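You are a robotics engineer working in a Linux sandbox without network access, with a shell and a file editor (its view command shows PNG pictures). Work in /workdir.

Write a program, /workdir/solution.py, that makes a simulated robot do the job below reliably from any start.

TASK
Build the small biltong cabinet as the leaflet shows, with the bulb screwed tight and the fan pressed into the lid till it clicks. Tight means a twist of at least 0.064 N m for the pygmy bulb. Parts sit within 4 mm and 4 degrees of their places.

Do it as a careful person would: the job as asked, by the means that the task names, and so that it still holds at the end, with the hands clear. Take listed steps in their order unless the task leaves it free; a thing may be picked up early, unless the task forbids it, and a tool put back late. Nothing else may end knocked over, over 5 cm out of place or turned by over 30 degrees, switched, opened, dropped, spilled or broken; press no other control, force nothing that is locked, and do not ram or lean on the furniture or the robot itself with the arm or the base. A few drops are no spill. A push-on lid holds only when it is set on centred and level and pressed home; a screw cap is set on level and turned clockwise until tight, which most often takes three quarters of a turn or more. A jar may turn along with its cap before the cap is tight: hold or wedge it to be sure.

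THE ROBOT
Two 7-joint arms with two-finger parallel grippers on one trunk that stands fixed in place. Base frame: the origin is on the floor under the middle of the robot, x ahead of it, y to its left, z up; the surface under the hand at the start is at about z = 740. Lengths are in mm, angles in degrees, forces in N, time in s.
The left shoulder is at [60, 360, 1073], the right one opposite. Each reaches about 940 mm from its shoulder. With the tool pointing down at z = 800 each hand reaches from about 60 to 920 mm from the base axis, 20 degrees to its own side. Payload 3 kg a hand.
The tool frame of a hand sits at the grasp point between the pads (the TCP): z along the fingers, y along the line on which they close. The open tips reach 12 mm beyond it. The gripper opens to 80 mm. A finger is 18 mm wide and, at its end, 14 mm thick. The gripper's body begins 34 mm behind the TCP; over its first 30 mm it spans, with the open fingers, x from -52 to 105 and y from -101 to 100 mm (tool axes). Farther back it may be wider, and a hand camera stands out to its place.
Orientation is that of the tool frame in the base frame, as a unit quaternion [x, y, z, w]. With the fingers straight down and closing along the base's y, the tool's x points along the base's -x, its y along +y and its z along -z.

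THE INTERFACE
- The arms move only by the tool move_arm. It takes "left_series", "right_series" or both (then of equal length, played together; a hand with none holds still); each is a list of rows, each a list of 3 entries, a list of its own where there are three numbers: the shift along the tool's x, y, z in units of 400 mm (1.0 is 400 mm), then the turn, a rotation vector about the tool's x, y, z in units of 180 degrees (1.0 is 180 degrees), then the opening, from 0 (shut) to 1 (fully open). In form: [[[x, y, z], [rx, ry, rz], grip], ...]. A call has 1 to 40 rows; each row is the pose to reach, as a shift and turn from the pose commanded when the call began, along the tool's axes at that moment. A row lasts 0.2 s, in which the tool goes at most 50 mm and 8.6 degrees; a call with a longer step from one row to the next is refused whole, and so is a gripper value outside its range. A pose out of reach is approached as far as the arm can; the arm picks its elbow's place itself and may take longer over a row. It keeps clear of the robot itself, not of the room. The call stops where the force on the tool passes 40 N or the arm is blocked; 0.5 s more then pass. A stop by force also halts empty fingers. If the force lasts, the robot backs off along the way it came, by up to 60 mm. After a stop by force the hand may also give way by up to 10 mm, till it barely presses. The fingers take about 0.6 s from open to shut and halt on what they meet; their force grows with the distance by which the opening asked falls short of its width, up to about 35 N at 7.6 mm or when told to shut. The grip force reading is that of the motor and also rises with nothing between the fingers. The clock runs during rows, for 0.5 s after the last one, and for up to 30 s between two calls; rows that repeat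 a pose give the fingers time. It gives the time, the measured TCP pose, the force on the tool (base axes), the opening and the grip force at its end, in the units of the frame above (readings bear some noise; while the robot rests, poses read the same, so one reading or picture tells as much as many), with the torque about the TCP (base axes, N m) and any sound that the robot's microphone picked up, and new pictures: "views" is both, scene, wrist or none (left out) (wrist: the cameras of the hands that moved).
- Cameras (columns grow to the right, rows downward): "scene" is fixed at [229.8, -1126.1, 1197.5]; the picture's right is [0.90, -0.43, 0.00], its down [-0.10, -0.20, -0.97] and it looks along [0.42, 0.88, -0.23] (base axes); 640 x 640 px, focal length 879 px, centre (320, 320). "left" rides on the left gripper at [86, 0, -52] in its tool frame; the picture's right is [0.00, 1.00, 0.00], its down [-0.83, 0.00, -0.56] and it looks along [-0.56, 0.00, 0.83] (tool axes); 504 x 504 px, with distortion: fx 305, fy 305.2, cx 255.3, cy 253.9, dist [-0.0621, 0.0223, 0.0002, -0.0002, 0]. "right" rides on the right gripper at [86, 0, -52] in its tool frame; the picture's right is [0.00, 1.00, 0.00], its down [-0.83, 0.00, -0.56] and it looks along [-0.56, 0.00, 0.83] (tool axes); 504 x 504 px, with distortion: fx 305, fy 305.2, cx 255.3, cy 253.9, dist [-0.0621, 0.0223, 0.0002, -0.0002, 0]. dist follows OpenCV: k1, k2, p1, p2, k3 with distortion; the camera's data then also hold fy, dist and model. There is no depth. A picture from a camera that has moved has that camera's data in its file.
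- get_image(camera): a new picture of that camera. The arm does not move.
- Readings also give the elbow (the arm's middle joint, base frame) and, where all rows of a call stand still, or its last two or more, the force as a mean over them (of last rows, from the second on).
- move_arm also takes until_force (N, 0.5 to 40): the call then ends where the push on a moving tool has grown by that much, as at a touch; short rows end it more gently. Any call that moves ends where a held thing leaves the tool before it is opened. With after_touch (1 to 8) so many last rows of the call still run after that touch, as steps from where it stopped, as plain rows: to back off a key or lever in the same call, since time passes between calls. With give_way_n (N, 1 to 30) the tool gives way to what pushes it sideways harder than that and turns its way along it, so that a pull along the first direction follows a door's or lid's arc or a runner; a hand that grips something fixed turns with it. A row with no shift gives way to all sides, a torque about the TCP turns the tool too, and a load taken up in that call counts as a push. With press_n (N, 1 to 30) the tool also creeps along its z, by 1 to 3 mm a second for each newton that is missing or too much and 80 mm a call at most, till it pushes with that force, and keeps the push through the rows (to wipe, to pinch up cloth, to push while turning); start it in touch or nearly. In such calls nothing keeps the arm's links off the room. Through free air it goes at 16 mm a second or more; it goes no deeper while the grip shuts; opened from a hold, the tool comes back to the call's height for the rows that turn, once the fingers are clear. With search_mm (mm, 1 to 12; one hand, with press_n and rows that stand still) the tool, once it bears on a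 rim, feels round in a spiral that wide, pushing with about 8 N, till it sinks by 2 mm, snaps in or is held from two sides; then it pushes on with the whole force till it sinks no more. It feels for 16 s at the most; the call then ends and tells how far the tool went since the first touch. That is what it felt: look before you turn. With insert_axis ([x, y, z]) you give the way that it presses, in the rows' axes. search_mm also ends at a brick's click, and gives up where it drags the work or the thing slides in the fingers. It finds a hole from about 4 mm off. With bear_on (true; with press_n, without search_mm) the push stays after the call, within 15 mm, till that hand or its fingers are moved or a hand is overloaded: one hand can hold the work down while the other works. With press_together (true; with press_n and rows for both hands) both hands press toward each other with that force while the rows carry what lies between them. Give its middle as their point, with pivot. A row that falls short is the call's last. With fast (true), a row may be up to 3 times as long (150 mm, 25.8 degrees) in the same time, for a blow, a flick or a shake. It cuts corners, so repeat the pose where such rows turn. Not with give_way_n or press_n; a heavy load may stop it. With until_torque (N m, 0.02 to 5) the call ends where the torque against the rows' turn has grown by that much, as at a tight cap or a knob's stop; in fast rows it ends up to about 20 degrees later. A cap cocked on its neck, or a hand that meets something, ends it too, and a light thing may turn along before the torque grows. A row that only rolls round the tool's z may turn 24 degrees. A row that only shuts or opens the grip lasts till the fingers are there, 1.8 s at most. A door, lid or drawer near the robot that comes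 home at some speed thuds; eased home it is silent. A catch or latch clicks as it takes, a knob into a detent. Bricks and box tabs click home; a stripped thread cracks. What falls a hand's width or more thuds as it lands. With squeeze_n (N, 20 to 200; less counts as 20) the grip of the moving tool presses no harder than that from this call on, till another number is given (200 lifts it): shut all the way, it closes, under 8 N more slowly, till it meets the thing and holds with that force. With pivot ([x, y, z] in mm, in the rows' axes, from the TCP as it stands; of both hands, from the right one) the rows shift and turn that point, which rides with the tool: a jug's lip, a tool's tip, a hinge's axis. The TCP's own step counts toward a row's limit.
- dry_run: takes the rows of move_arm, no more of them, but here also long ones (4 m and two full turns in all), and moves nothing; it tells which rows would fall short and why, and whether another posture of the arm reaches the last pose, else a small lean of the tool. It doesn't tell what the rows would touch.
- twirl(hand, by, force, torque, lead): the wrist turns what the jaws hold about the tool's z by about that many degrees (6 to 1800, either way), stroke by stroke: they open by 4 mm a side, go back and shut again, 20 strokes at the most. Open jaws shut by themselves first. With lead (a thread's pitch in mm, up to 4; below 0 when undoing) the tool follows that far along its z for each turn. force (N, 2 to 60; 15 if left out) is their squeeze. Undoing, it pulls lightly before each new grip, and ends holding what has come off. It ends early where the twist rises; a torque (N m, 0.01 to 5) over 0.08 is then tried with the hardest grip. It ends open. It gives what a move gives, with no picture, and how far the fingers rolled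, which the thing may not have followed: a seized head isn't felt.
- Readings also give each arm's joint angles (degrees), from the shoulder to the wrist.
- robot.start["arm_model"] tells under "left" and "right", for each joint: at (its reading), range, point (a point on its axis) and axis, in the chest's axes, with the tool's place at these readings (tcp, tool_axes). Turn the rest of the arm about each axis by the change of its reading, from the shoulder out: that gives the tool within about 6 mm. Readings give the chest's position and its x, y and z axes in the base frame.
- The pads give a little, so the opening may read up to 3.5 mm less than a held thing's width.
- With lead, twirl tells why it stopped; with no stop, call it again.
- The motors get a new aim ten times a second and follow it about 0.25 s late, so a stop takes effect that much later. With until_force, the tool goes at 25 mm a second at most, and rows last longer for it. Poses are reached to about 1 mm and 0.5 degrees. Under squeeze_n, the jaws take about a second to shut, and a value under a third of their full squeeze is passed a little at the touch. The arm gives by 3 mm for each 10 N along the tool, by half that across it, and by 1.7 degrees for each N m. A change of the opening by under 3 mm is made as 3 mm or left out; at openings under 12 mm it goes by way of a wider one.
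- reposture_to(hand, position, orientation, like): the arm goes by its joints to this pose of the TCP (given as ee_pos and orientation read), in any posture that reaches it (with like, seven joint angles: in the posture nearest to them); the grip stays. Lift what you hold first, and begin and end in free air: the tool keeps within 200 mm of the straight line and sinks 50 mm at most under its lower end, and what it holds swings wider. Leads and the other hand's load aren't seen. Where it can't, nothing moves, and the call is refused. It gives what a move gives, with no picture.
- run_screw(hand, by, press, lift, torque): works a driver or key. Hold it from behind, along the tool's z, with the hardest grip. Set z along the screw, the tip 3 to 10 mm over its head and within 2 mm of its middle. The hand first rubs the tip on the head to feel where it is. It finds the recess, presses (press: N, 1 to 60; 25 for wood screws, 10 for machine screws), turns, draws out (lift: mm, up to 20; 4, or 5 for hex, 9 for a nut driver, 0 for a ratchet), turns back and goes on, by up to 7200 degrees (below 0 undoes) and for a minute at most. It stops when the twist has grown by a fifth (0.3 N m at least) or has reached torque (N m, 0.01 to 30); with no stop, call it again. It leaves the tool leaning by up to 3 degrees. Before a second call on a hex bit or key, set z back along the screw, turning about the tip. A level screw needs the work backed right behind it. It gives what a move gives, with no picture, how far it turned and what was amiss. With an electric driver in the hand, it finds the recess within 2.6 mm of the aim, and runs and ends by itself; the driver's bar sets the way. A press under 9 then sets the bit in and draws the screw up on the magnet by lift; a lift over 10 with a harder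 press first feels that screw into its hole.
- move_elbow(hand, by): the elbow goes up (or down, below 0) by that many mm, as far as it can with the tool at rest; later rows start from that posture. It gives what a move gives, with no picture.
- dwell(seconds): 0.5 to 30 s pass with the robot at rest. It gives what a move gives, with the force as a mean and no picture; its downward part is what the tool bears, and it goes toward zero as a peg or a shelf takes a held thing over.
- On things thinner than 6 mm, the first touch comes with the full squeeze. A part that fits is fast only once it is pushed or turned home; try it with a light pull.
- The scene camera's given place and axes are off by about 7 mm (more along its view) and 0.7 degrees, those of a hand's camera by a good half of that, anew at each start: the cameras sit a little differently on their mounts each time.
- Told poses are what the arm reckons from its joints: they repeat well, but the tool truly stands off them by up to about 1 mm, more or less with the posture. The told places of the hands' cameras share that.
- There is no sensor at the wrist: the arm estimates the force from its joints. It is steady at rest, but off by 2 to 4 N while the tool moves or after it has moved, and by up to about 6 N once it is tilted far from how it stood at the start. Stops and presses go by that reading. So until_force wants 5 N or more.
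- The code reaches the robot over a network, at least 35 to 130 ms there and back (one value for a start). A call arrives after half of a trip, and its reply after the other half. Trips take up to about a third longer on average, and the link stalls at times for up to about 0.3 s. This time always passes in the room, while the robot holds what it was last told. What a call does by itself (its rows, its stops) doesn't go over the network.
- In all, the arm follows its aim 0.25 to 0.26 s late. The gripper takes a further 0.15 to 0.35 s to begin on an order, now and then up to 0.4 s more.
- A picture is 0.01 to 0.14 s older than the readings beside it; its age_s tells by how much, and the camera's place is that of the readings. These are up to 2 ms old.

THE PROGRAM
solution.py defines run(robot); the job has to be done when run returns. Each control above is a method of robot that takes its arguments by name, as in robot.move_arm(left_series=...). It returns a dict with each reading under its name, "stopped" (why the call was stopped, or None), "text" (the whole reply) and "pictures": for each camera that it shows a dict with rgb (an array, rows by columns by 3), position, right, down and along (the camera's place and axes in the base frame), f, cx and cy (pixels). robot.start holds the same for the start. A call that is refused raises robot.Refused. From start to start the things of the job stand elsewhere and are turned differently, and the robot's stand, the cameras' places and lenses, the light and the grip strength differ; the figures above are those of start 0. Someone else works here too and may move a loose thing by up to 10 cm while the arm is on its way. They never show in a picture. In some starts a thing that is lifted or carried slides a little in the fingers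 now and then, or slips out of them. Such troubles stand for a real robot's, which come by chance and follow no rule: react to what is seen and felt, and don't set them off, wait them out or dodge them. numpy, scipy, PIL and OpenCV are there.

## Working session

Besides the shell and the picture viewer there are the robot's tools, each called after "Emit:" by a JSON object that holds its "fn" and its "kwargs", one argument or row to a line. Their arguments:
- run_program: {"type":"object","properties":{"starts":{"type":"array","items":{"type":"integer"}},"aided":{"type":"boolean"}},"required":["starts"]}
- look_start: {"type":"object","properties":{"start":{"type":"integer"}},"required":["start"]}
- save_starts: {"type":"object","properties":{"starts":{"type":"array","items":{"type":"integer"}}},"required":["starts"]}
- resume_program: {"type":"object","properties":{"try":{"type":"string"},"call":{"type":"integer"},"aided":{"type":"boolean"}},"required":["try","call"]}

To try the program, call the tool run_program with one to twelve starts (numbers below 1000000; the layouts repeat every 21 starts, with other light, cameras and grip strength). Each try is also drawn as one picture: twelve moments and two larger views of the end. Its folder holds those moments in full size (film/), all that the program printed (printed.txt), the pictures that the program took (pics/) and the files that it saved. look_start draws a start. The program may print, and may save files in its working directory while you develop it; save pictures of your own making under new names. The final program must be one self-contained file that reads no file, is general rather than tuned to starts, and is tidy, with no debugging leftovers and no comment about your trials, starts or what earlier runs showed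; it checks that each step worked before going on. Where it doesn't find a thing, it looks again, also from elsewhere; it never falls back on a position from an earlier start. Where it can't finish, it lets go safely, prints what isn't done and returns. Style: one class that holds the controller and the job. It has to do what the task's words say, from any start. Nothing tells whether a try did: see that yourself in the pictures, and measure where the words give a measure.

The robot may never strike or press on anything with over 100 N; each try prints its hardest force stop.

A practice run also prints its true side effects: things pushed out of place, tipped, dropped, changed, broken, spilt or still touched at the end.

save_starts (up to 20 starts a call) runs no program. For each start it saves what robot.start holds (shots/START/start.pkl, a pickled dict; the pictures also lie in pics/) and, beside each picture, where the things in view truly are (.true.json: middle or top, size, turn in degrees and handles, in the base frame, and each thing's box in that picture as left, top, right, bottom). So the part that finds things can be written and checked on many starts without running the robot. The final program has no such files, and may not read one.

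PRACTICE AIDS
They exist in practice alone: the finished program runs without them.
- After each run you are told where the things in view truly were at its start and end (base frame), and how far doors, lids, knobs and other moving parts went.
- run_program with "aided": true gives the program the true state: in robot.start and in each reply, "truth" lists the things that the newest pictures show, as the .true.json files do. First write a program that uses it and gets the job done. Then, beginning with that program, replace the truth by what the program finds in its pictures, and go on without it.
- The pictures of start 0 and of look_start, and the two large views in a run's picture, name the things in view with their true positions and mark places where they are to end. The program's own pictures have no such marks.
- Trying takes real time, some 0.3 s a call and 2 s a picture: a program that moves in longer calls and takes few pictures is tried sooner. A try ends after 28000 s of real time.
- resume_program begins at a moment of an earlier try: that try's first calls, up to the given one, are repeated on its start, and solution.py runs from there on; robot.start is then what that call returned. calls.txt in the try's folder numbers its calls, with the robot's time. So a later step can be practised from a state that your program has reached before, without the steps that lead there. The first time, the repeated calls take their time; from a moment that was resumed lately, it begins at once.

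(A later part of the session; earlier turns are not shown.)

```bash
cd /workdir; ls; wc -l src/* src_026/*; cat src/1_head.py src/2_parts.py
```

```text
__pycache__
dev
pics
runs
shots
solution.py
src
src_026
start0
tools_list.py
   164 src/1_head.py
   112 src/2_parts.py
   287 src/3_vision.py
   153 src/4_motion.py
   452 src/5_job.py
   160 src_026/1_head.py
    99 src_026/2_parts.py
   242 src_026/3_vision.py
   153 src_026/4_motion.py
   452 src_026/5_job.py
  2274 total
"""Build the small biltong cabinet: base, bulb, shield, posts, panels, rods, lid and fan.

Lengths are in mm and angles in degrees. A pose is a 4 x 4 matrix in the robot's base frame.
A part's own frame has its origin in the middle of its foot and z up; a rod's lies on its axis.
"""
from types import SimpleNamespace

import cv2
import numpy as np
from numpy.linalg import inv, norm
from scipy.ndimage import map_coordinates
from scipy.spatial.transform import Rotation

# The robot and its workspace.
TABLE = 740.0
WORKSPACE = ((510, 950), (-290, 690))
SHOULDER = {"left": np.array([60, 360, 1073.0]), "right": np.array([60, -360, 1073.0])}
REACH = 712
ROLL_MIDDLE = {"left": -45, "right": 45}
FINGERS_DOWN = np.diag([-1.0, 1.0, -1.0, 1.0])
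PARKED = {"left": (400, 550, 1050), "right": (420, -400, 1050)}
TRAVEL_HEIGHT = 1025
HOVER = 8

# Both hands reach the site with their fingers straight down; the siding is clear of the finished cabinet.
SITE = (598, 160)
SIDING = (560, -150)

# Sweeps of the survey: hand, its place, its heading and pitch. Calibration: distance, heading, pitch, roll.
SWEEPS = [[("left", (700, 550, 1060), 0, -15), ("left", (680, 380, 1060), 0, -10), ("left", (680, 190, 1040), -20, 0),
           ("right", (660, -30, 1025), 20, 0), ("right", (720, -150, 1025), 0, 0)],
          [("left", (720, 420, 1060), 70, 0), ("left", (640, 470, 1060), 30, 0), ("left", (720, 150, 1040), -45, 0),
           ("right", (700, 30, 1050), 45, 0), ("right", (640, -120, 1040), -20, 0)],
          [("left", (520, 480, 1060), 0, 0), ("left", (500, 250, 1060), 0, 0), ("right", (500, -100, 1040), 0, 0)]]
CALIBRATION_VIEWS = [(260, 0, 0, 0), (180, 0, -25, 0), (230, 70, -10, 0), (330, 35, 0, 0), (220, 20, -10, -18),
                     (220, -20, -10, 18), (230, -70, -10, 0)]
EDGE_DIRECTIONS = 16
PLAUSIBLE = 0.28  # how well a picture must bear out a pose that is already known closely

# The leaflet's steps after the base: the part, its place and its turn in the base's frame.
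SOCKETS = [(60, -85), (60, 85), (-60, -85), (-60, 85)]
STEPS = [("bulb", (0, 0, 44.5), 0), ("shield", (0, 0, 34.5), 0), *[("post", (x, y, 10), 0) for x, y in SOCKETS],
         *[("end panel", (0, y, 35), 0) for y in (-85, 85)], *[("clear panel", (x, 0, 35), 90) for x in (-60, 60)],
         *[("rod", (x, 0, 188), 90) for x in (31, 0, -31)], ("lid", (0, 0, 197), 0), ("fan", (0, 0, 214), 0)]

# size: half length, half width, bottom and top. symmetry: the turn that leaves it the same, 0 if round.
# tint: a disc in log(R/G), log(G/B), measured against the table. rest: its height as it is laid out.
# sure: how well a picture must bear it out.
WOOD, RED = (0.14, 0.30, 0.27), (0.55, 0.4, 0.5)
LOOKS = {
    "base": dict(size=(81, 106, 0, 34.5), symmetry=180, tint=WOOD, rest=0, sure=0.56),
    "lid": dict(size=(81, 106, 0, 15.5), symmetry=180, tint=WOOD, rest=0, sure=0.62),
    "post": dict(size=(10, 10, 0, 195), symmetry=90, tint=RED, rest=6, sure=0.45),
    "end panel": dict(size=(55, 2, 0, 168), symmetry=180, tint=WOOD, rest=8, sure=0.43),
    "clear panel": dict(size=(80, 2, 0, 168), symmetry=180, tint=(-0.4, -0.1, 0.36), rest=8, sure=0.4),
    "rod": dict(size=(100, 6, -6, 6), symmetry=180, tint=(0.3, 0.45, 0.33), rest=24, sure=0.7),
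    "fan": dict(size=(23, 23, 0, 32), symmetry=0, tint=(-0.55, -0.65, 0.6), rest=0, sure=0.5),
    "shield": dict(size=(28, 28, 0, 69), symmetry=0, tint=(-0.05, -0.1, 0.4), rest=0, sure=0.62),
    "bulb": dict(size=(13.3, 13.3, 0, 55), symmetry=0, tint=(-0.03, 0, 0.25), rest=4, sure=0.55),
    "post top": dict(size=(10, 10, 0, 195), symmetry=90, tint=RED, rest=10, sure=0.4),
    "frame": dict(size=(70, 95, 0, 205), symmetry=180, tint=RED, rest=0, sure=0.4),
}

# grip: the grasp point's offset towards the camera, its height, and the steps in which the hand may turn round it.
# jaws: their width on it and around it, and their squeeze. heading: the hand's best one, against its arm.
# lean: the tool axis about which the hand may lean to reach it, and how far.
# play: how far it may shift along and turn about the heading, the jaws' line and the vertical in the fingers.
# overlook: the offset from its seat, outwards and up, at which the camera sees both. rim: the height at which it
# would be caught if it missed. stop: the height at which it comes to rest. tolerance: how well it is lined up.
HANDLING = {
    "base": dict(hands=("left", "right"), grip=(0, 57, 10), jaws=(27.5, 60, 200), heading=0, lean=(1, 48),
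                 play=(4, 2, 4, 1, 2, 15)),
    "bulb": dict(hands=("right",), grip=(0, 42, 10), jaws=(26.5, 48, 20), heading=0, lean=(1, 0),
                 play=(1, 0.7, 2, 0, 2, 0), overlook=(0, 110), rim=12, stop=7.5, tolerance=0.7),
    "shield": dict(hands=("right", "left"), grip=(0, 63, 10), jaws=(56.2, 80, 20), heading=180, lean=(1, 48),
                   play=(2, 1, 2, 0, 2, 0), overlook=(0, 100), rim=5.5, stop=0, tolerance=0.8),
    "post": dict(hands=("left",), grip=(0, 172.5, 90), jaws=(20.2, 44, 200), heading=0, lean=(0, 0),
                 play=(2, 0.8, 2, 0.6, 1.5, 0.8), overlook=(0, 55), rim=24.5, stop=0, tolerance=0.4),
    "end panel": dict(hands=("left",), grip=(15.5, 145.5, 180), jaws=(4, 28, 200), heading=0, lean=(0, 7),
                      play=(3, 0.5, 2, 0.2, 1, 0.3), overlook=(30, 182), rim=170, stop=0, tolerance=0.6),
    "clear panel": dict(hands=("left",), grip=(45, 145.5, 180), jaws=(4, 28, 200), heading=0, lean=(0, 7),
                        play=(3, 0.5, 2, 0.2, 1, 0.3), overlook=(30, 182), rim=170, stop=0, tolerance=0.6),
    "rod": dict(hands=("right",), grip=(20, 2.5, 180), jaws=(10.8, 18, 200), heading=0, lean=(1, 0),
                play=(3, 0.6, 2, 0, 2, 0.6), overlook=(0, 120), rim=21, stop=0, tolerance=0.9),
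    "lid": dict(hands=("right",), grip=(0, 31.5, 10), jaws=(53.2, 80, 200), heading=180, lean=(1, 48),
                play=(2, 1, 2, 0.6, 1.5, 8), overlook=(0, 35), rim=8, stop=0, tolerance=1.0),
    "fan": dict(hands=("right",), grip=(0, 29, 10), jaws=(44.8, 66, 200), heading=0, lean=(1, 36),
                play=(2, 0.8, 2, 0, 2, 0), overlook=(0, 110), rim=15, stop=1.2, tolerance=0.6),
}


class CabinetBuilder:
    """Finds the parts with the hand cameras, and puts them together with both arms."""

    def __init__(self, robot):
        self.robot = robot
        self.random = np.random.default_rng(0)
        self.parts = self.describe_parts()
        self.tool, self.width, self.sounds = {}, {}, ""
        self.read(robot.start)
        self.opening = {hand: min(width, 80) for hand, width in self.width.items()}
        self.mounts = {hand: [inv(self.tool[hand]) @ self.camera_pose(robot.start["pictures"][hand])]
                       for hand in SHOULDER}
        self.mount_error = {hand: np.eye(4) for hand in SHOULDER}
        self.grey = {}
        self.loose = []  # (part, pose) of what is known to lie about
        self.built = []  # (part, place in the cabinet)
        self.load = None
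        self.cabinet = None

    # ------------------------------------------------------------------ geometry

    @staticmethod
    def frame(shift=(0, 0, 0), turn=(0, 0, 0)):
        """A pose, or a stack of poses, from shifts and rotation vectors."""
        turn = np.asarray(turn, float)
        pose = np.tile(np.eye(4), turn.shape[:-1] + (1, 1))
        pose[..., :3, :3] = Rotation.from_rotvec(turn, degrees=True).as_matrix()
        pose[..., :3, 3] = shift
        return pose

    @staticmethod
    def turn_of(pose):
        return Rotation.from_matrix(pose[:3, :3]).as_rotvec(degrees=True)

    @staticmethod
    def yaw_of(pose):
        return np.degrees(np.arctan2(pose[1, 0], pose[0, 0]))

    @staticmethod
    def apply(pose, points):
        return np.asarray(points, float) @ pose[:3, :3].T + pose[:3, 3]

    @staticmethod
    def unit(vectors):
        return vectors / np.maximum(norm(vectors, axis=-1, keepdims=True), 1e-9)

    @staticmethod
    def box(low, high):
        """A box, as the map that takes the cube from -1 to 1 onto it."""
        low, high = np.array(low, float), np.array(high, float)
        box = np.diag([*(high - low) / 2, 1.0])
        box[:3, 3] = (high + low) / 2
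        return box

    def outside(self, box, points):
        """How far points lie from a box; zero inside it."""
        excess = np.maximum(np.abs(self.apply(inv(box), points)) - 1, 0)
        return norm(excess * norm(box[:3, :3], axis=0), axis=-1)

    def raised(self, pose, height):
        return self.frame((0, 0, height)) @ pose

    @staticmethod
    def is_upright(pose):
        return pose[2, 2] > np.cos(np.radians(25))

    @staticmethod
    def wrapped(angle, period=360):
        return (angle + period / 2) % period - period / 2

    def centre(self, part, pose):
        return self.apply(pose, part.box[:3, 3])

    # ------------------------------------------------------------------ the parts' shapes
    # A shape is a list of samples (point, surface normal, direction into the face).
    # Samples of a round skin have no such direction: they count where they lie on the silhouette.

    def face(self, corners, normal=(0, 0, 1)):
        """The border of a flat face, counter-clockwise about its normal; clockwise for a hole."""
        corners, samples = np.array(corners, float), []
        for start, end in zip(corners, np.roll(corners, -1, 0)):
            length, along = norm(end - start), self.unit(end - start)
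            trim = min(1.5, length / 4)
            for step in np.linspace(trim, length - trim, int(np.clip(length / 4, 5, 30))):
                samples.append([start + step * along, normal, np.cross(normal, along)])
        return np.array(samples)

    def rectangle(self, x, y, half_x, half_y, z):
        return [(x + a * half_x, y + b * half_y, z) for a, b in ((-1, -1), (1, -1), (1, 1), (-1, 1))]

    def prism(self, section, height):
        """Both ends and the outer side faces of an upright prism."""
        section = np.array(section, float)
        low, high = (np.c_[section, np.full(len(section), z)] for z in (0, height))
        faces = [self.face(high), self.face(low[::-1], (0, 0, -1))]
        for i in range(len(section)):
            normal = self.unit(np.cross(low[i] - low[i - 1], (0, 0, 1)))
            if (low @ normal).max() < low[i] @ normal + 0.1:
                faces.append(self.face([low[i - 1], low[i], high[i], high[i - 1]], normal))
        return np.concatenate(faces)

    @staticmethod
    def revolve(rings, count):
        """Turn samples that lie in the x-z plane about the z axis."""
        turns = Rotation.from_euler("z", np.arange(count) * 360 / count, degrees=True).as_matrix()
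        return np.einsum("tij,rsj->rtsi", turns, np.array(rings, float)).reshape(-1, 3, 3)

    def circle(self, radius, z, inward=-1):
        return self.revolve([[(radius, 0, z), (0, 0, 1), (inward, 0, 0)]], int(2.4 * radius))

    def rims(self, radius, height):
        """Where a cylinder's wall ends."""
        return self.revolve([[(radius, 0, 0), (1, 0, 0), (0, 0, 1)], [(radius, 0, height), (1, 0, 0), (0, 0, -1)]], 48)

    def skin(self, profile):
        """A surface of revolution from its (radius, height) corners, bottom to top."""
        profile, rings, previous = np.array(profile, float), [], None
        for start, end in zip(profile, profile[1:]):
            slope = np.arctan2(start[0] - end[0], end[1] - start[1])
            places = [(start, a) for a in np.arange(previous, slope, 0.2)] if previous is not None else []
            count = max(2, int(norm(end - start) / 4))
            places += [(start + (end - start) * (k + 0.5) / count, slope) for k in range(count)]
            rings += [[(r, 0, z), (np.cos(a), 0, np.sin(a)), (0, 0, 0)] for (r, z), a in places]
            previous = slope
        return self.revolve(rings, 72)

    def moved(self, pose, shape):
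        shape = shape @ pose[:3, :3].T
        shape[:, 0] += pose[:3, 3]
        return shape

    def shape_at(self, part, pose):
        return self.moved(pose, part.shape if self.is_upright(pose) else part.tipped_shape)

    def describe_shapes(self):
        """What shows of each part when it stands, and when it is tipped."""
        corner = np.array([(10, -2.5), (4, -2.5), (4, 2.5), (10, 2.5), (10, 10)])
        grooved = np.concatenate([corner @ self.frame(turn=(0, 0, 90 * k))[:2, :2].T for k in range(4)])
        post_top = self.face(np.c_[grooved, np.full(len(grooved), 195)])
        notch = ((8.7, 168), (7, 164.5), (7, 147), (-7, 147), (-7, 164.5), (-8.7, 168))
        notches = [(x + dx, z) for x in (31, 0, -31) for dx, z in notch]
        stand_up, lay_down = self.frame((0, 2, 0), (90, 0, 0)), self.frame((-100, 0, 0), (0, 90, 0))
        shapes = {
            "base": [self.face(self.rectangle(0, 0, 81, 106, 34.5))]
                    + [self.face(self.rectangle(x, y, 10.5, 10.5, 34.5)[::-1]) for x, y in SOCKETS],
            "bulb": [self.skin([(0, 17.5), (7.8, 17.5), (13.25, 26.8), (13.25, 46.7), (5, 55), (0, 55)]),
                     self.circle(5, 55)],
            "shield": [self.circle(28.1, 69)],
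            "post": [self.prism(grooved, 195)],
            "post top": [post_top],
            "frame": [self.moved(self.frame((x, y, 10)), post_top) for x, y in SOCKETS],
            "end panel": [self.moved(stand_up, self.prism([(-55, 0), (55, 0), (55, 168), *notches, (-55, 168)], 4))],
            "clear panel": [self.moved(stand_up, self.prism([(-80, 0), (80, 0), (80, 168), (-80, 168)], 4))],
            "rod": [self.moved(lay_down, self.skin([(0, 0), (6, 0), (6, 200), (0, 200)]))],
            "lid": [self.face(self.rectangle(0, 0, 81, 106, 15.5)), self.circle(26.5, 32, 1)],
            "fan": [self.circle(23, 32), self.skin([(0, 0), (23, 0), (23, 32)])],
        }
        flanks = {"shield": [self.skin([(28.1, 0), (28.1, 69), (0, 77)]), self.rims(28.1, 69)],
                  "fan": [self.rims(23, 32)], "bulb": [self.skin([(0, 0), (6.8, 3), (6.8, 17.5)])]}
        return {name: (np.concatenate(pieces), np.concatenate(pieces + flanks.get(name, [])))
                for name, pieces in shapes.items()}

    def describe_parts(self):
        parts, shapes = {}, self.describe_shapes()
        for name, looks in LOOKS.items():
            part = parts[name] = SimpleNamespace(name=name, **looks, **HANDLING.get(name, {}))
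            part.shape, part.tipped_shape = shapes[name]
            x, y, low, part.top = part.size
            part.box = self.box((-x, -y, low), (x, y, part.top))
            ticks = [np.linspace(a, b, int((b - a) / 12) + 3) for a, b in ((-x, x), (-y, y), (low, part.top))]
            part.bulk = np.stack(np.meshgrid(*ticks), -1).reshape(-1, 3)
            part.radii = np.sqrt((part.box[:3, :3] ** 2).sum() - np.diag(part.box)[:3] ** 2)
            if not part.symmetry:
                part.bulk[:, :2] *= x / np.maximum(norm(part.bulk[:, :2], axis=1, keepdims=True), x)
        return parts

    def pad_borders(self, hand):
        """The edges of the black finger pads that a hand's own camera sees, in the tool frame."""
        y, samples = self.width[hand] / 2 + 9.4, []
        for s in (-1, 1):
            samples += [[(9, s * y, z), (1, 0, 0), (0, -s, 0)] for z in np.linspace(-4, 8.5, 10)]
            samples += [[(9, s * (y - dy), 9.95), (1, 0, 0), (0, 0, -1)] for dy in np.linspace(1, 7, 10)]
            samples += [[(-9, s * (y - dy), -4.95), (0, 0, -1), (1, 0, 0)] for dy in np.linspace(2, 7, 10)]
        return np.array(samples, float)
```

```bash
cd /workdir; cat src/3_vision.py
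```

```text
    # ------------------------------------------------------------------ seeing

    def camera_pose(self, picture):
        axes = np.array([picture["right"], picture["down"], picture["along"]]).T
        return self.frame(picture["position"], self.turn_of(axes))

    def look(self, hand):
        """A new picture. Its camera's place also tells the tool's pose, more finely than the readings."""
        picture = self.robot.get_image(camera=hand)["pictures"][hand]
        camera = self.camera_pose(picture)
        self.mounts[hand].append(inv(self.tool[hand]) @ camera)
        mount = np.mean(self.mounts[hand], axis=0)
        self.tool[hand] = camera @ inv(self.frame(mount[:3, 3], self.turn_of(mount)))
        rgb = picture["rgb"].astype(np.float32)
        view = SimpleNamespace(hand=hand, camera=camera, tool=self.tool[hand], rgb=rgb, size=np.array(rgb.shape[1::-1]),
                               focal=np.array([picture["f"], picture.get("fy", picture["f"])]),
                               centre=np.array([picture["cx"], picture["cy"]]),
                               dist=picture.get("dist", np.zeros(5)), gripper=[], tint=None)
        logs = np.log(cv2.GaussianBlur(rgb, (0, 0), 1.0) + 4)
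        view.chroma = logs[..., :2] - logs[..., 1:]
        if hand not in self.grey:
            self.attune(view)
        view.chroma -= self.grey[hand]
        view.gripper = self.own_boxes(hand)
        return view

    def attune(self, view):
        """Learn a camera's colour cast from the table, and its rough place on its mount from the hand's own pads."""
        spots = np.mgrid[slice(*WORKSPACE[0], 10), slice(*WORKSPACE[1], 10)].reshape(2, -1).T
        pixels = self.project(view, np.c_[spots, np.full(len(spots), TABLE)])
        columns, rows = pixels[self.in_picture(view, pixels)].astype(int).T
        self.grey[view.hand] = np.median(view.chroma[rows, columns], axis=0)
        pads = SimpleNamespace(tipped_shape=self.pad_borders(view.hand), tint=(0, 0, 0.7), symmetry=0, top=0)
        pose, quality = self.fit([view], pads, view.tool, (18, 18, 18, 0, 0, 0))
        if quality > 0.55:
            self.mount_error[view.hand] = self.frame(view.camera[:3, :3].T @ (view.tool - pose)[:3, 3])

    def own_boxes(self, hand):
        """The parts of the gripper that stand in its camera's way."""
        inner = self.width[hand] / 2 - 0.5
        boxes = [self.box((-60, -110, -120), (36, 110, -33))]
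        for side in (-1, 1):
            boxes.append(self.box((-11, side * inner, -12), (11, side * (inner + 18), 13)))
            boxes.append(self.box((-14, side * (inner + 3), -34), (14, side * (inner + 34), -6)))
        return [self.tool[hand] @ box for box in boxes]

    def project(self, view, points):
        seen = self.apply(inv(view.camera @ self.mount_error[view.hand]), points)
        x, y = (seen[..., k] / np.maximum(seen[..., 2], 1.0) for k in (0, 1))
        k1, k2, p1, p2, k3 = view.dist
        r2 = np.minimum(x * x + y * y, 3)
        gain = 1 + r2 * (k1 + r2 * (k2 + r2 * k3))
        bent = (x * gain + 2 * p1 * x * y + p2 * (r2 + 2 * x * x), y * gain + p1 * (r2 + 2 * y * y) + 2 * p2 * x * y)
        return np.stack(bent, -1) * view.focal + view.centre

    @staticmethod
    def in_picture(view, pixels):
        return ((pixels > 5) & (pixels < view.size - 6)).all(-1)

    def outline(self, view, shape, hidden):
        """The samples that show as edges: their points, their inward normals in the picture, their share."""
        eye = (view.camera @ self.mount_error[view.hand])[:3, 3]
        sight = self.unit(eye - shape[:, 0])
        facing = (sight * shape[:, 1]).sum(1)
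        is_round = ~shape[:, 2].any(1)
        beside_grazing_face = np.abs((sight * shape[:, 2]).sum(1) + 0.025) < 0.025
        shows = np.where(is_round, np.abs(facing) < 0.044, (facing > 0.1) & ~beside_grazing_face)
        points, normal, inward = shape[shows].transpose(1, 0, 2)
        is_round = is_round[shows, None]
        tangent = np.cross(normal, np.where(is_round, sight[shows], inward))
        pixels, along, into = self.project(view, [points, points + tangent, points + np.where(is_round, -normal, inward)])
        across = self.unit(along - pixels)[:, ::-1] * (-1, 1)
        across *= np.where((across * (into - pixels)).sum(1) < 0, -1, 1)[:, None]
        free = self.in_picture(view, pixels)
        for box in hidden:
            start = self.apply(inv(box), eye)
            ray = self.apply(inv(box), points) - start + 1e-9
            entry, leave = np.sort([(-1 - start) / ray, (1 - start) / ray], axis=0)
            free &= entry.max(1) > np.minimum(leave.min(1), 0.97)
        return points[free], across[free], free.sum() / max(len(free), 1)

    def edge_maps(self, view, part):
        """For each direction, how surely a pixel lies on an edge that has the part's tint on that side."""
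        smooth = cv2.GaussianBlur(view.rgb, (0, 0), 0.9)
        level = smooth.mean(2, keepdims=True) + 25
        gx, gy = (cv2.Sobel(smooth, cv2.CV_32F, a, 1 - a, scale=1 / 8) / level for a in (1, 0))
        xx, yy, xy = ((a * b).sum(2) for a, b in ((gx, gx), (gy, gy), (gx, gy)))
        offset = (view.chroma - np.float32(part.tint[:2])) / part.tint[2]
        tinted = np.exp(-(offset * offset).sum(2) ** 2)
        maps = []
        for angle in np.arange(EDGE_DIRECTIONS) * 2 * np.pi / EDGE_DIRECTIONS:
            c, s = np.float32(np.cos(angle)), np.float32(np.sin(angle))
            across = np.abs(c * c * xx + 2 * c * s * xy + s * s * yy)
            edge = np.maximum(np.sqrt(across) - 1.5 * np.sqrt(np.abs(xx + yy - across)), 0) ** 2
            beside = np.roll(tinted, (-round(2.4 * s), -round(2.4 * c)), (0, 1))
            maps.append(edge / (edge + 0.03 ** 2) * beside)
        return np.array(maps)

    def layers(self, view, part, slack):
        """Edge maps that forgive a miss of about so many pixels."""
        if view.tint != part.tint:
            view.tint, view.maps = part.tint, {0: self.edge_maps(view, part)}
        if slack not in view.maps:
            disc = cv2.getStructuringElement(cv2.MORPH_ELLIPSE, (2 * slack - 1,) * 2)
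            view.maps[slack] = np.array([cv2.GaussianBlur(cv2.dilate(layer, disc), (0, 0), slack * 0.5)
                                         for layer in view.maps[0]])
        return view.maps[slack]

    def scores(self, view, maps, points, across, moves):
        """How well an outline lies on the edge maps after each of the given moves."""
        pick = np.linspace(0, len(points) - 1, min(len(points), 120)).astype(int)
        layers = np.rint(np.arctan2(across[pick, 1], across[pick, 0]) * EDGE_DIRECTIONS / (2 * np.pi)).astype(int)
        pixels = self.project(view, points[pick] @ moves[:, :3, :3].transpose(0, 2, 1) + moves[:, None, :3, 3])
        columns, rows = np.rint(pixels.clip(0, view.size - 1)).astype(int).transpose(2, 0, 1)
        return (maps[layers % EDGE_DIRECTIONS, rows, columns] * self.in_picture(view, pixels)).mean(1)

    def find_edges(self, view, points, across, reach):
        """The strongest change of colour within so many pixels across each sample."""
        steps = np.arange(-reach - 1.5, reach + 1.6, 0.5)
        pixels = self.project(view, points)
        beside = np.array([-1, 0, 1.0])[:, None, None, None] * (across[:, ::-1] * (-1, 1))[:, None]
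        spots = pixels[:, None] + steps[:, None] * across[:, None] + beside
        colour = np.stack([map_coordinates(view.rgb[..., k], [spots[..., 1], spots[..., 0]], order=1, mode="nearest")
                           for k in range(3)], -1).mean(0)
        change = norm(colour[:, 4:] + colour[:, 3:-1] - colour[:, 1:-3] - colour[:, :-4], axis=-1) / 2
        best = change[:, 1:-1].argmax(1) + 1
        before, peak, after = (change[np.arange(len(best)), best + k] for k in (-1, 0, 1))
        shift = steps[best + 2] + 0.25 * (before - after) / np.minimum(before - 2 * peak + after, -1e-6)
        weight = (peak >= np.maximum(before, after)) * peak ** 2 / (peak ** 2 + 12 ** 2)
        return pixels + (shift * (weight > 0))[:, None] * across, weight

    def refine(self, sights, pivot, spread, reaches, start):
        """Robust least squares on edges. A sight is (view, shape, boxes that hide it, whether it may move).

        Six unknowns move the shapes about the pivot and six more the camera on its mount;
        spread tells how far each may plausibly go."""
        prior = np.diag(4 / np.maximum(spread, 1e-3) ** 2)
        x = np.array(start, float)

        def posed(values):
            move = pivot @ self.frame(values[:3], values[3:6]) @ inv(pivot)
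            mount = self.frame(values[6:9], values[9:])
            return [(SimpleNamespace(**{**vars(view), "camera": view.camera @ mount}), move if moves else np.eye(4))
                    for view, _, _, moves in sights]

        def misses(values):
            return np.concatenate([((self.project(view, self.apply(move, points)) - edges) * across).sum(1)
                                   for (view, move), (points, across, edges, _) in zip(posed(values), matches)])

        for reach in reaches:
            matches = []
            for (view, move), (_, shape, hidden, _) in zip(posed(x), sights):
                points, across, _ = self.outline(view, self.moved(move, shape), hidden)
                matches.append((self.apply(inv(move), points), across, *self.find_edges(view, points, across, reach)))
            miss, strength = misses(x), np.concatenate([match[3] for match in matches])
            slopes = np.stack([(misses(x + step) - miss) / 0.01 for step in np.eye(12) * 0.01], 1)
            change = np.zeros(12)
            for scale in np.geomspace(reach, max(0.4, reach / 8), 6):
                weight = 4 * strength / (1 + ((miss + slopes @ change) / scale) ** 2) ** 2
                change = -np.linalg.solve(slopes.T @ (slopes * weight[:, None]) + prior,
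                                          slopes.T @ (weight * miss) + prior @ x)
            x += change
        return x

    def things(self):
        """All parts whose poses are known, but for the one in the hand."""
        return self.loose + [(part, self.cabinet @ place) for part, place in self.built]

    def screens(self, view, part, pose):
        """The boxes that may hide some of a part: the gripper, the other parts, a tall part's rack."""
        others = self.things()
        if self.load:
            others.append((self.load.part, self.tool[self.load.hand] @ self.load.held))
        boxes = [at @ other.box for other, at in others if norm(self.centre(other, at) - self.centre(part, pose)) > 15]
        if part.top > 100 and self.is_upright(pose):
            boxes.append(self.box((0, -1000, 0), (2000, 1000, TABLE + 45)))
        return view.gripper + boxes

    def outlines(self, views, part, pose):
        """The part's outline in those of the pictures that show some of it."""
        shape = self.shape_at(part, pose)
        outlines = [(view, *self.outline(view, shape, self.screens(view, part, pose))) for view in views]
        return [outline for outline in outlines if len(outline[1]) >= 12]

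    def support(self, outlines, part, slack, moves):
        """How well the pictures bear out an outline after each of the moves (0 to 1)."""
        total = sum(share * self.scores(view, self.layers(view, part, slack), points, across, moves)
                    for view, points, across, share in outlines)
        return total / sum(share for *_, share in outlines) if outlines else np.zeros(len(moves))

    def quality(self, views, part, pose):
        return self.support(self.outlines(views, part, pose), part, 1, np.eye(4)[None])[0]

    def fit(self, views, part, pose, spread, pivot=None, slack=3):
        """The part's pose near a guess, and how well the pictures bear it out.

        spread is how far the guess may be off: shifts along and turns about the pivot's axes."""
        pivot = pose if pivot is None else pivot
        spread, outlines = np.array(spread, float), self.outlines(views, part, pose)
        spread[5] *= part.symmetry > 0 or abs(pivot[:3, 2] @ pose[:3, 2]) < 0.9
        if not outlines:
            return pose, 0.0
        tries = self.random.uniform(-1, 1, (1500, 6)) * self.random.uniform(0.3, 1.3, (1500, 1)).clip(0, 1)
        for forgiven, steps in ((slack, (0.2, 0.12)), (slack // 3, (0.1, 0.05, 0.03))):
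            for step in steps:
                moves = pivot @ self.frame(tries[:, :3] * spread[:3], tries[:, 3:] * spread[3:]) @ inv(pivot)
                merit = self.support(outlines, part, forgiven, moves) - 0.01 * (tries * tries).sum(1)
                best = tries[np.argsort(-merit)[:25]]
                tries = np.r_[best, np.repeat(best, 20, 0) + self.random.normal(0, step, (500, 6))].clip(-1, 1)
        sights = [(view, self.shape_at(part, pose), self.screens(view, part, pose), True) for view, *_ in outlines]
        x = self.refine(sights, pivot, np.r_[spread, np.zeros(6)], (2, 1.5, 1), np.r_[best[0] * spread, np.zeros(6)])
        pose = pivot @ self.frame(x[:3], x[3:6]) @ inv(pivot) @ pose
        return pose, self.quality(views, part, pose)

    def fit_resting(self, view, part, pose, shift, turn):
        """A fit of a part whose height is known from what it rests on."""
        pivot = self.frame((*self.centre(part, pose)[:2], pose[2, 3]))
        found, quality = self.fit([view], part, pose, (shift, shift, 2, 0, 0, turn), pivot)
        return self.raised(found, pose[2, 3] - found[2, 3]), quality

    def prominence(self, view, part, pose):
        """One if the picture has the part's top and most of its outline in plain sight, else less."""
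        share = self.outline(view, self.shape_at(part, pose), self.screens(view, part, pose))[2]
        return min(1, share / 0.5) * self.in_picture(view, self.project(view, self.apply(pose, (0, 0, part.top))))

    def guesses(self, view, part, rest, count, slack=3):
        """Where in the workspace the picture may show the part, resting in the given way: the best few poses."""
        layers = self.layers(view, part, slack)
        size = norm(rest[:2, :3] @ part.box[:3, :3])
        step = slack * (4 / 3 if size > 50 else 1)
        shifts = np.mgrid[-48:48:step, -48:48:step, :1].reshape(3, -1).T
        moves = self.frame(shifts, np.zeros_like(shifts))
        yaws = np.arange(0, max(part.symmetry, 1) if self.is_upright(rest) else 360, min(15, 110 * slack / size))
        hidden = view.gripper + self.screens(view, part, rest)[::-1][:int(part.top > 100 and self.is_upright(rest))]
        guesses = []
        for tile in np.mgrid[slice(*WORKSPACE[0], 96), slice(*WORKSPACE[1], 96), :1].reshape(3, -1).T + (40, 40, 0):
            seen = self.in_picture(view, self.project(view, tile + shifts + (0, 0, self.apply(rest, part.bulk)[:, 2].max())))
            away = min(norm(tile[:2] - SHOULDER[hand][:2]) for hand in getattr(part, "hands", SHOULDER))
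            if seen.mean() < 0.2 or norm(tile[:2] - view.camera[:2, 3]) > 440 or away > 930:
                continue
            for yaw in yaws:
                pose = self.frame(tile, (0, 0, yaw)) @ rest
                points, across, share = self.outline(view, self.shape_at(part, pose), hidden)
                if share < 0.3:
                    continue
                few = slice(None, None, len(points) // 12 + 1)
                likely = moves[np.argsort(-self.scores(view, layers, points[few], across[few], moves) * seen)[:40]]
                merit = self.scores(view, layers, points, across, likely) * min(1, share / 0.6)
                guesses += [(merit[k], likely[k] @ pose) for k in np.argsort(-merit)[:6] if merit[k] > 0.25]
        poses = []
        for _, pose in sorted(guesses, key=lambda guess: -guess[0]):
            if len(poses) < count and all(norm((pose - other)[:3, 3]) > 8 + size / 5 for other in poses):
                poses.append(pose)
        return poses

    def search(self, view, part, height, count=1):
        """Where the picture shows the part standing at a height: (pose, quality)s, the best first."""
        fits = [self.fit_resting(view, part, pose, 8, 300 / norm(part.size[:2]))
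                for pose in self.guesses(view, part, self.frame((0, 0, height)), 3 * count + 1)]
        return sorted([(pose, quality * self.prominence(view, part, pose)) for pose, quality in fits], key=lambda hit: -hit[1])

    def search_fallen(self, views, part):
        """Where the pictures together show a part that may lie or lean anyhow: (pose, quality)s, the best first."""
        hits = []
        for tilt in (0, 35, 65, 90):
            rest = self.frame(turn=(0, tilt, 0) if part.name == "rod" else (tilt, 0, 0))
            bulk = self.apply(rest, part.bulk)
            rest = self.frame((*-bulk.mean(0)[:2], TABLE + 10 - bulk[:, 2].min())) @ rest
            for view in views:
                guesses = [pose for pose in self.guesses(view, part, rest, 12, 6) if self.is_vacant(part, pose)]
                for pose in guesses[:3]:
                    sight = self.camera_towards(view, self.centre(part, pose))
                    pose, _ = self.fit(views, part, pose, (12, 12, 70, 22, 22, 8), sight, 9)
                    hits.append(self.fit_free(views, part, pose))
        return sorted([hit for hit in hits if self.is_vacant(part, hit[0])], key=lambda hit: -hit[1])

    def camera_towards(self, view, point):
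        """A frame at the point whose z runs along the camera's line of sight to it."""
        turn = Rotation.align_vectors([point - view.camera[:3, 3]], [(0, 0, 1)])[0]
        return self.frame(point, turn.as_rotvec(degrees=True))

    def fit_free(self, views, part, pose):
        """A fit in all six ways. Its quality counts in full only if at least two pictures show the part well."""
        pivot = pose @ self.frame(part.box[:3, 3])
        pose, quality = self.fit(views, part, pose, np.r_[6, 6, 6, np.minimum(25, 400 / part.radii)], pivot)
        shares = sorted([0, 0] + [share for *_, share in self.outlines(views, part, pose)])
        return pose, quality * min(1, shares[-2] / 0.5)
```

```bash
cd /workdir; cat src/4_motion.py
```

```text
    # ------------------------------------------------------------------ moving

    def read(self, reply):
        for hand in SHOULDER:
            turn = Rotation.from_quat(reply[hand + "_orientation"]).as_rotvec(degrees=True)
            self.tool[hand] = self.frame(reply[hand + "_ee_pos"], turn)
            self.width[hand] = reply[hand + "_gripper_width"]
        self.sounds += str(reply.get("heard", ""))
        return reply

    def call(self, control, **arguments):
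        """One call to the robot. A load that has left the fingers ends the step."""
        try:
            reply = self.read(getattr(self.robot, control)(**arguments))
        except self.robot.Refused as refusal:
            raise RuntimeError(f"a move was refused: {refusal}") from refusal
        load = self.load
        if load and ("left the tool" in str(reply["stopped"]) or self.width[load.hand] < 0.6 * load.part.jaws[0]):
            self.load = None
            self.loose.append((load.part, load.origin))
            self.set_jaws(load.hand, load.part.jaws[1])
            raise RuntimeError(f"the {load.part.name} slipped out of the fingers")
        return reply

    def attitude(self, heading, pitch=0, roll=0):
        """Fingers down with the camera looking along the heading, then leant about the tool's y and x."""
        return (self.frame(turn=(0, 0, heading)) @ FINGERS_DOWN
                @ self.frame(turn=(0, -pitch, 0)) @ self.frame(turn=(roll, 0, 0)))

    @staticmethod
    def bearing(hand, pose):
        x, y, _ = pose[:3, 3] - SHOULDER[hand]
        return np.degrees(np.arctan2(y, x))

    def split(self, hand, pose):
        """A tool pose as position, lean and heading; the heading is counted from the middle of the wrist's range."""
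        lean = self.unit(np.cross((0, 0, -1), pose[:3, 2])) * np.degrees(np.arccos(min(1, -pose[2, 2])))
        middle = self.bearing(hand, pose) + ROLL_MIDDLE[hand]
        heading = middle + self.wrapped(self.yaw_of(self.frame(turn=-lean) @ pose @ FINGERS_DOWN) - middle)
        return np.r_[pose[:3, 3], lean[:2], heading]

    def path(self, hand, goal, step, eased=False):
        """Poses from here to the goal, turning the way round that the wrist allows."""
        start = self.split(hand, self.tool[hand])
        change = self.split(hand, goal) - start
        count = int(max(norm(change[:3]) / step, (norm(change[3:5]) + abs(change[5])) / 8)) + 1
        strides = np.r_[1 / 3, 2 / 3, np.ones(max(count - 2, 0)), 2 / 3, 1 / 3] if eased else np.ones(count)
        states = start + np.outer(np.cumsum(strides) / strides.sum(), change)
        return [self.frame(state[:3], (*state[3:5], 0)) @ self.attitude(state[5]) for state in states]

    def play(self, hand, poses, **options):
        shifts = inv(self.tool[hand]) @ np.array(poses)
        rows = [[(shift[:3, 3] / 400).tolist(), (self.turn_of(shift) / 180).tolist(), self.opening[hand] / 80]
                for shift in shifts]
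        return self.call("move_arm", **{hand + "_series": rows}, **options)

    def move(self, hand, goal, step, **options):
        """Go straight to the goal, in as many calls as it takes. Tells whether the arm was stopped."""
        for _ in range(8):
            poses = self.path(hand, goal, step, eased=not options)
            turning = norm(self.split(hand, goal)[3:] - self.split(hand, self.tool[hand])[3:]) > 140
            batch = poses[:18 if turning else 40]
            stopped = bool(self.play(hand, batch, **options)["stopped"])
            if stopped or len(batch) == len(poses):
                break
        return stopped

    def go(self, hand, goal, step=40):
        """A move through free air, seen through to its end."""
        for _ in range(3):
            miss = inv(self.tool[hand]) @ goal
            if norm(miss[:3, 3]) < 2.5 and norm(self.turn_of(miss)) < 1.2:
                return
            if self.move(hand, goal, step):
                raise RuntimeError("the hand met something on its way")
        if norm(self.tool[hand][:3, 3] - goal[:3, 3]) > 10:
            raise RuntimeError("the hand doesn't get there")

    def set_jaws(self, hand, opening, **options):
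        self.opening[hand] = opening
        self.play(hand, [self.tool[hand]] * 3, **options)

    def overreach(self, hand, pose):
        """How far a tool pose lies beyond the arm's reach; below zero within it."""
        wrist = self.apply(pose, (0, 0, -207)) - SHOULDER[hand]
        along = wrist @ pose[:3, 2]
        return np.hypot(along, norm(wrist - along * pose[:3, 2]) - 88) - REACH

    def in_reach(self, hand, pose):
        """The pose, drawn towards the shoulder as far as the arm needs."""
        inward = self.frame(2 * self.unit((SHOULDER[hand] - pose[:3, 3]) * (1, 1, 0)))
        for _ in range(200):
            if self.overreach(hand, pose) > 0:
                pose = inward @ pose
        return pose

    def strain(self, hand, pose, heading):
        """How awkward a tool pose is for the arm, given the best heading; infinite if it is out of range."""
        state, beyond = self.split(hand, pose), self.overreach(hand, pose)
        roll = state[5] - self.bearing(hand, pose)
        if beyond > 4 or abs(roll - ROLL_MIDDLE[hand]) > 150:
            return np.inf
        return 0.1 * abs(self.wrapped(roll - heading)) + 0.5 * norm(state[3:5]) + max(0, beyond + 14)

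    def body_boxes(self):
        """The room that the gripper's body, its camera and the wrist take as they come along the tool's z."""
        return [self.box((-52, -101, -280), (45, 101, -34)), self.box((45, -45, -280), (105, 45, -34)),
                self.box((-65, -65, -280), (65, 65, -100))]

    def finger_box(self, opening):
        return self.box((-10, -opening / 2 - 15, -34), (10, opening / 2 + 15, 12))

    def obstacles(self, things):
        return np.concatenate([np.zeros((1, 3))] + [self.apply(pose, part.bulk) for part, pose in things])

    def clearance(self, pose, boxes, points):
        """The least distance from boxes that ride with the tool to the points and to the table."""
        near = points[np.abs(points - pose[:3, 3]).max(1) < 300]
        boxes = pose @ np.array(boxes)
        lowest = (boxes[:, 2, 3] - np.abs(boxes[:, 2, :3]).sum(1)).min()
        return min([lowest - TABLE] + [self.outside(box, near).min(initial=np.inf) for box in boxes])

    def clear_height(self, hand, goal):
        """The height at which the hand, with its load, passes over everything between here and the goal."""
        height = max(self.tool[hand][2, 3], goal[2, 3])
        if not self.load or self.load.hand != hand:
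            return max(height, TRAVEL_HEIGHT)
        boxes = self.body_boxes() + [self.load.held @ self.load.part.box]
        points = self.obstacles(self.things())
        for pose in self.path(hand, goal, 20):
            while self.clearance(self.raised(pose, height - pose[2, 3]), boxes, points) < 22:
                height += 5
        return height

    def fly(self, hand, goal):
        """Up, across and down to the goal."""
        height = self.clear_height(hand, goal)
        for pose in (self.tool[hand], goal):
            self.go(hand, self.in_reach(hand, self.raised(pose, height - pose[2, 3])))
        self.go(hand, self.in_reach(hand, goal))

    def park(self, hand):
        if norm(self.tool[hand][:3, 3] - PARKED[hand]) > 20:
            self.fly(hand, self.frame(PARKED[hand]) @ self.attitude(0))

    def travel(self, hand, goal):
        self.park("left" if hand == "right" else "right")
        self.fly(hand, goal)

    def aimed(self, hand, target, distance, attitude):
        """The tool pose from which the camera looks at the target."""
        return self.frame(target - self.apply(attitude @ self.mounts[hand][0], (0, 0, distance))) @ attitude
```

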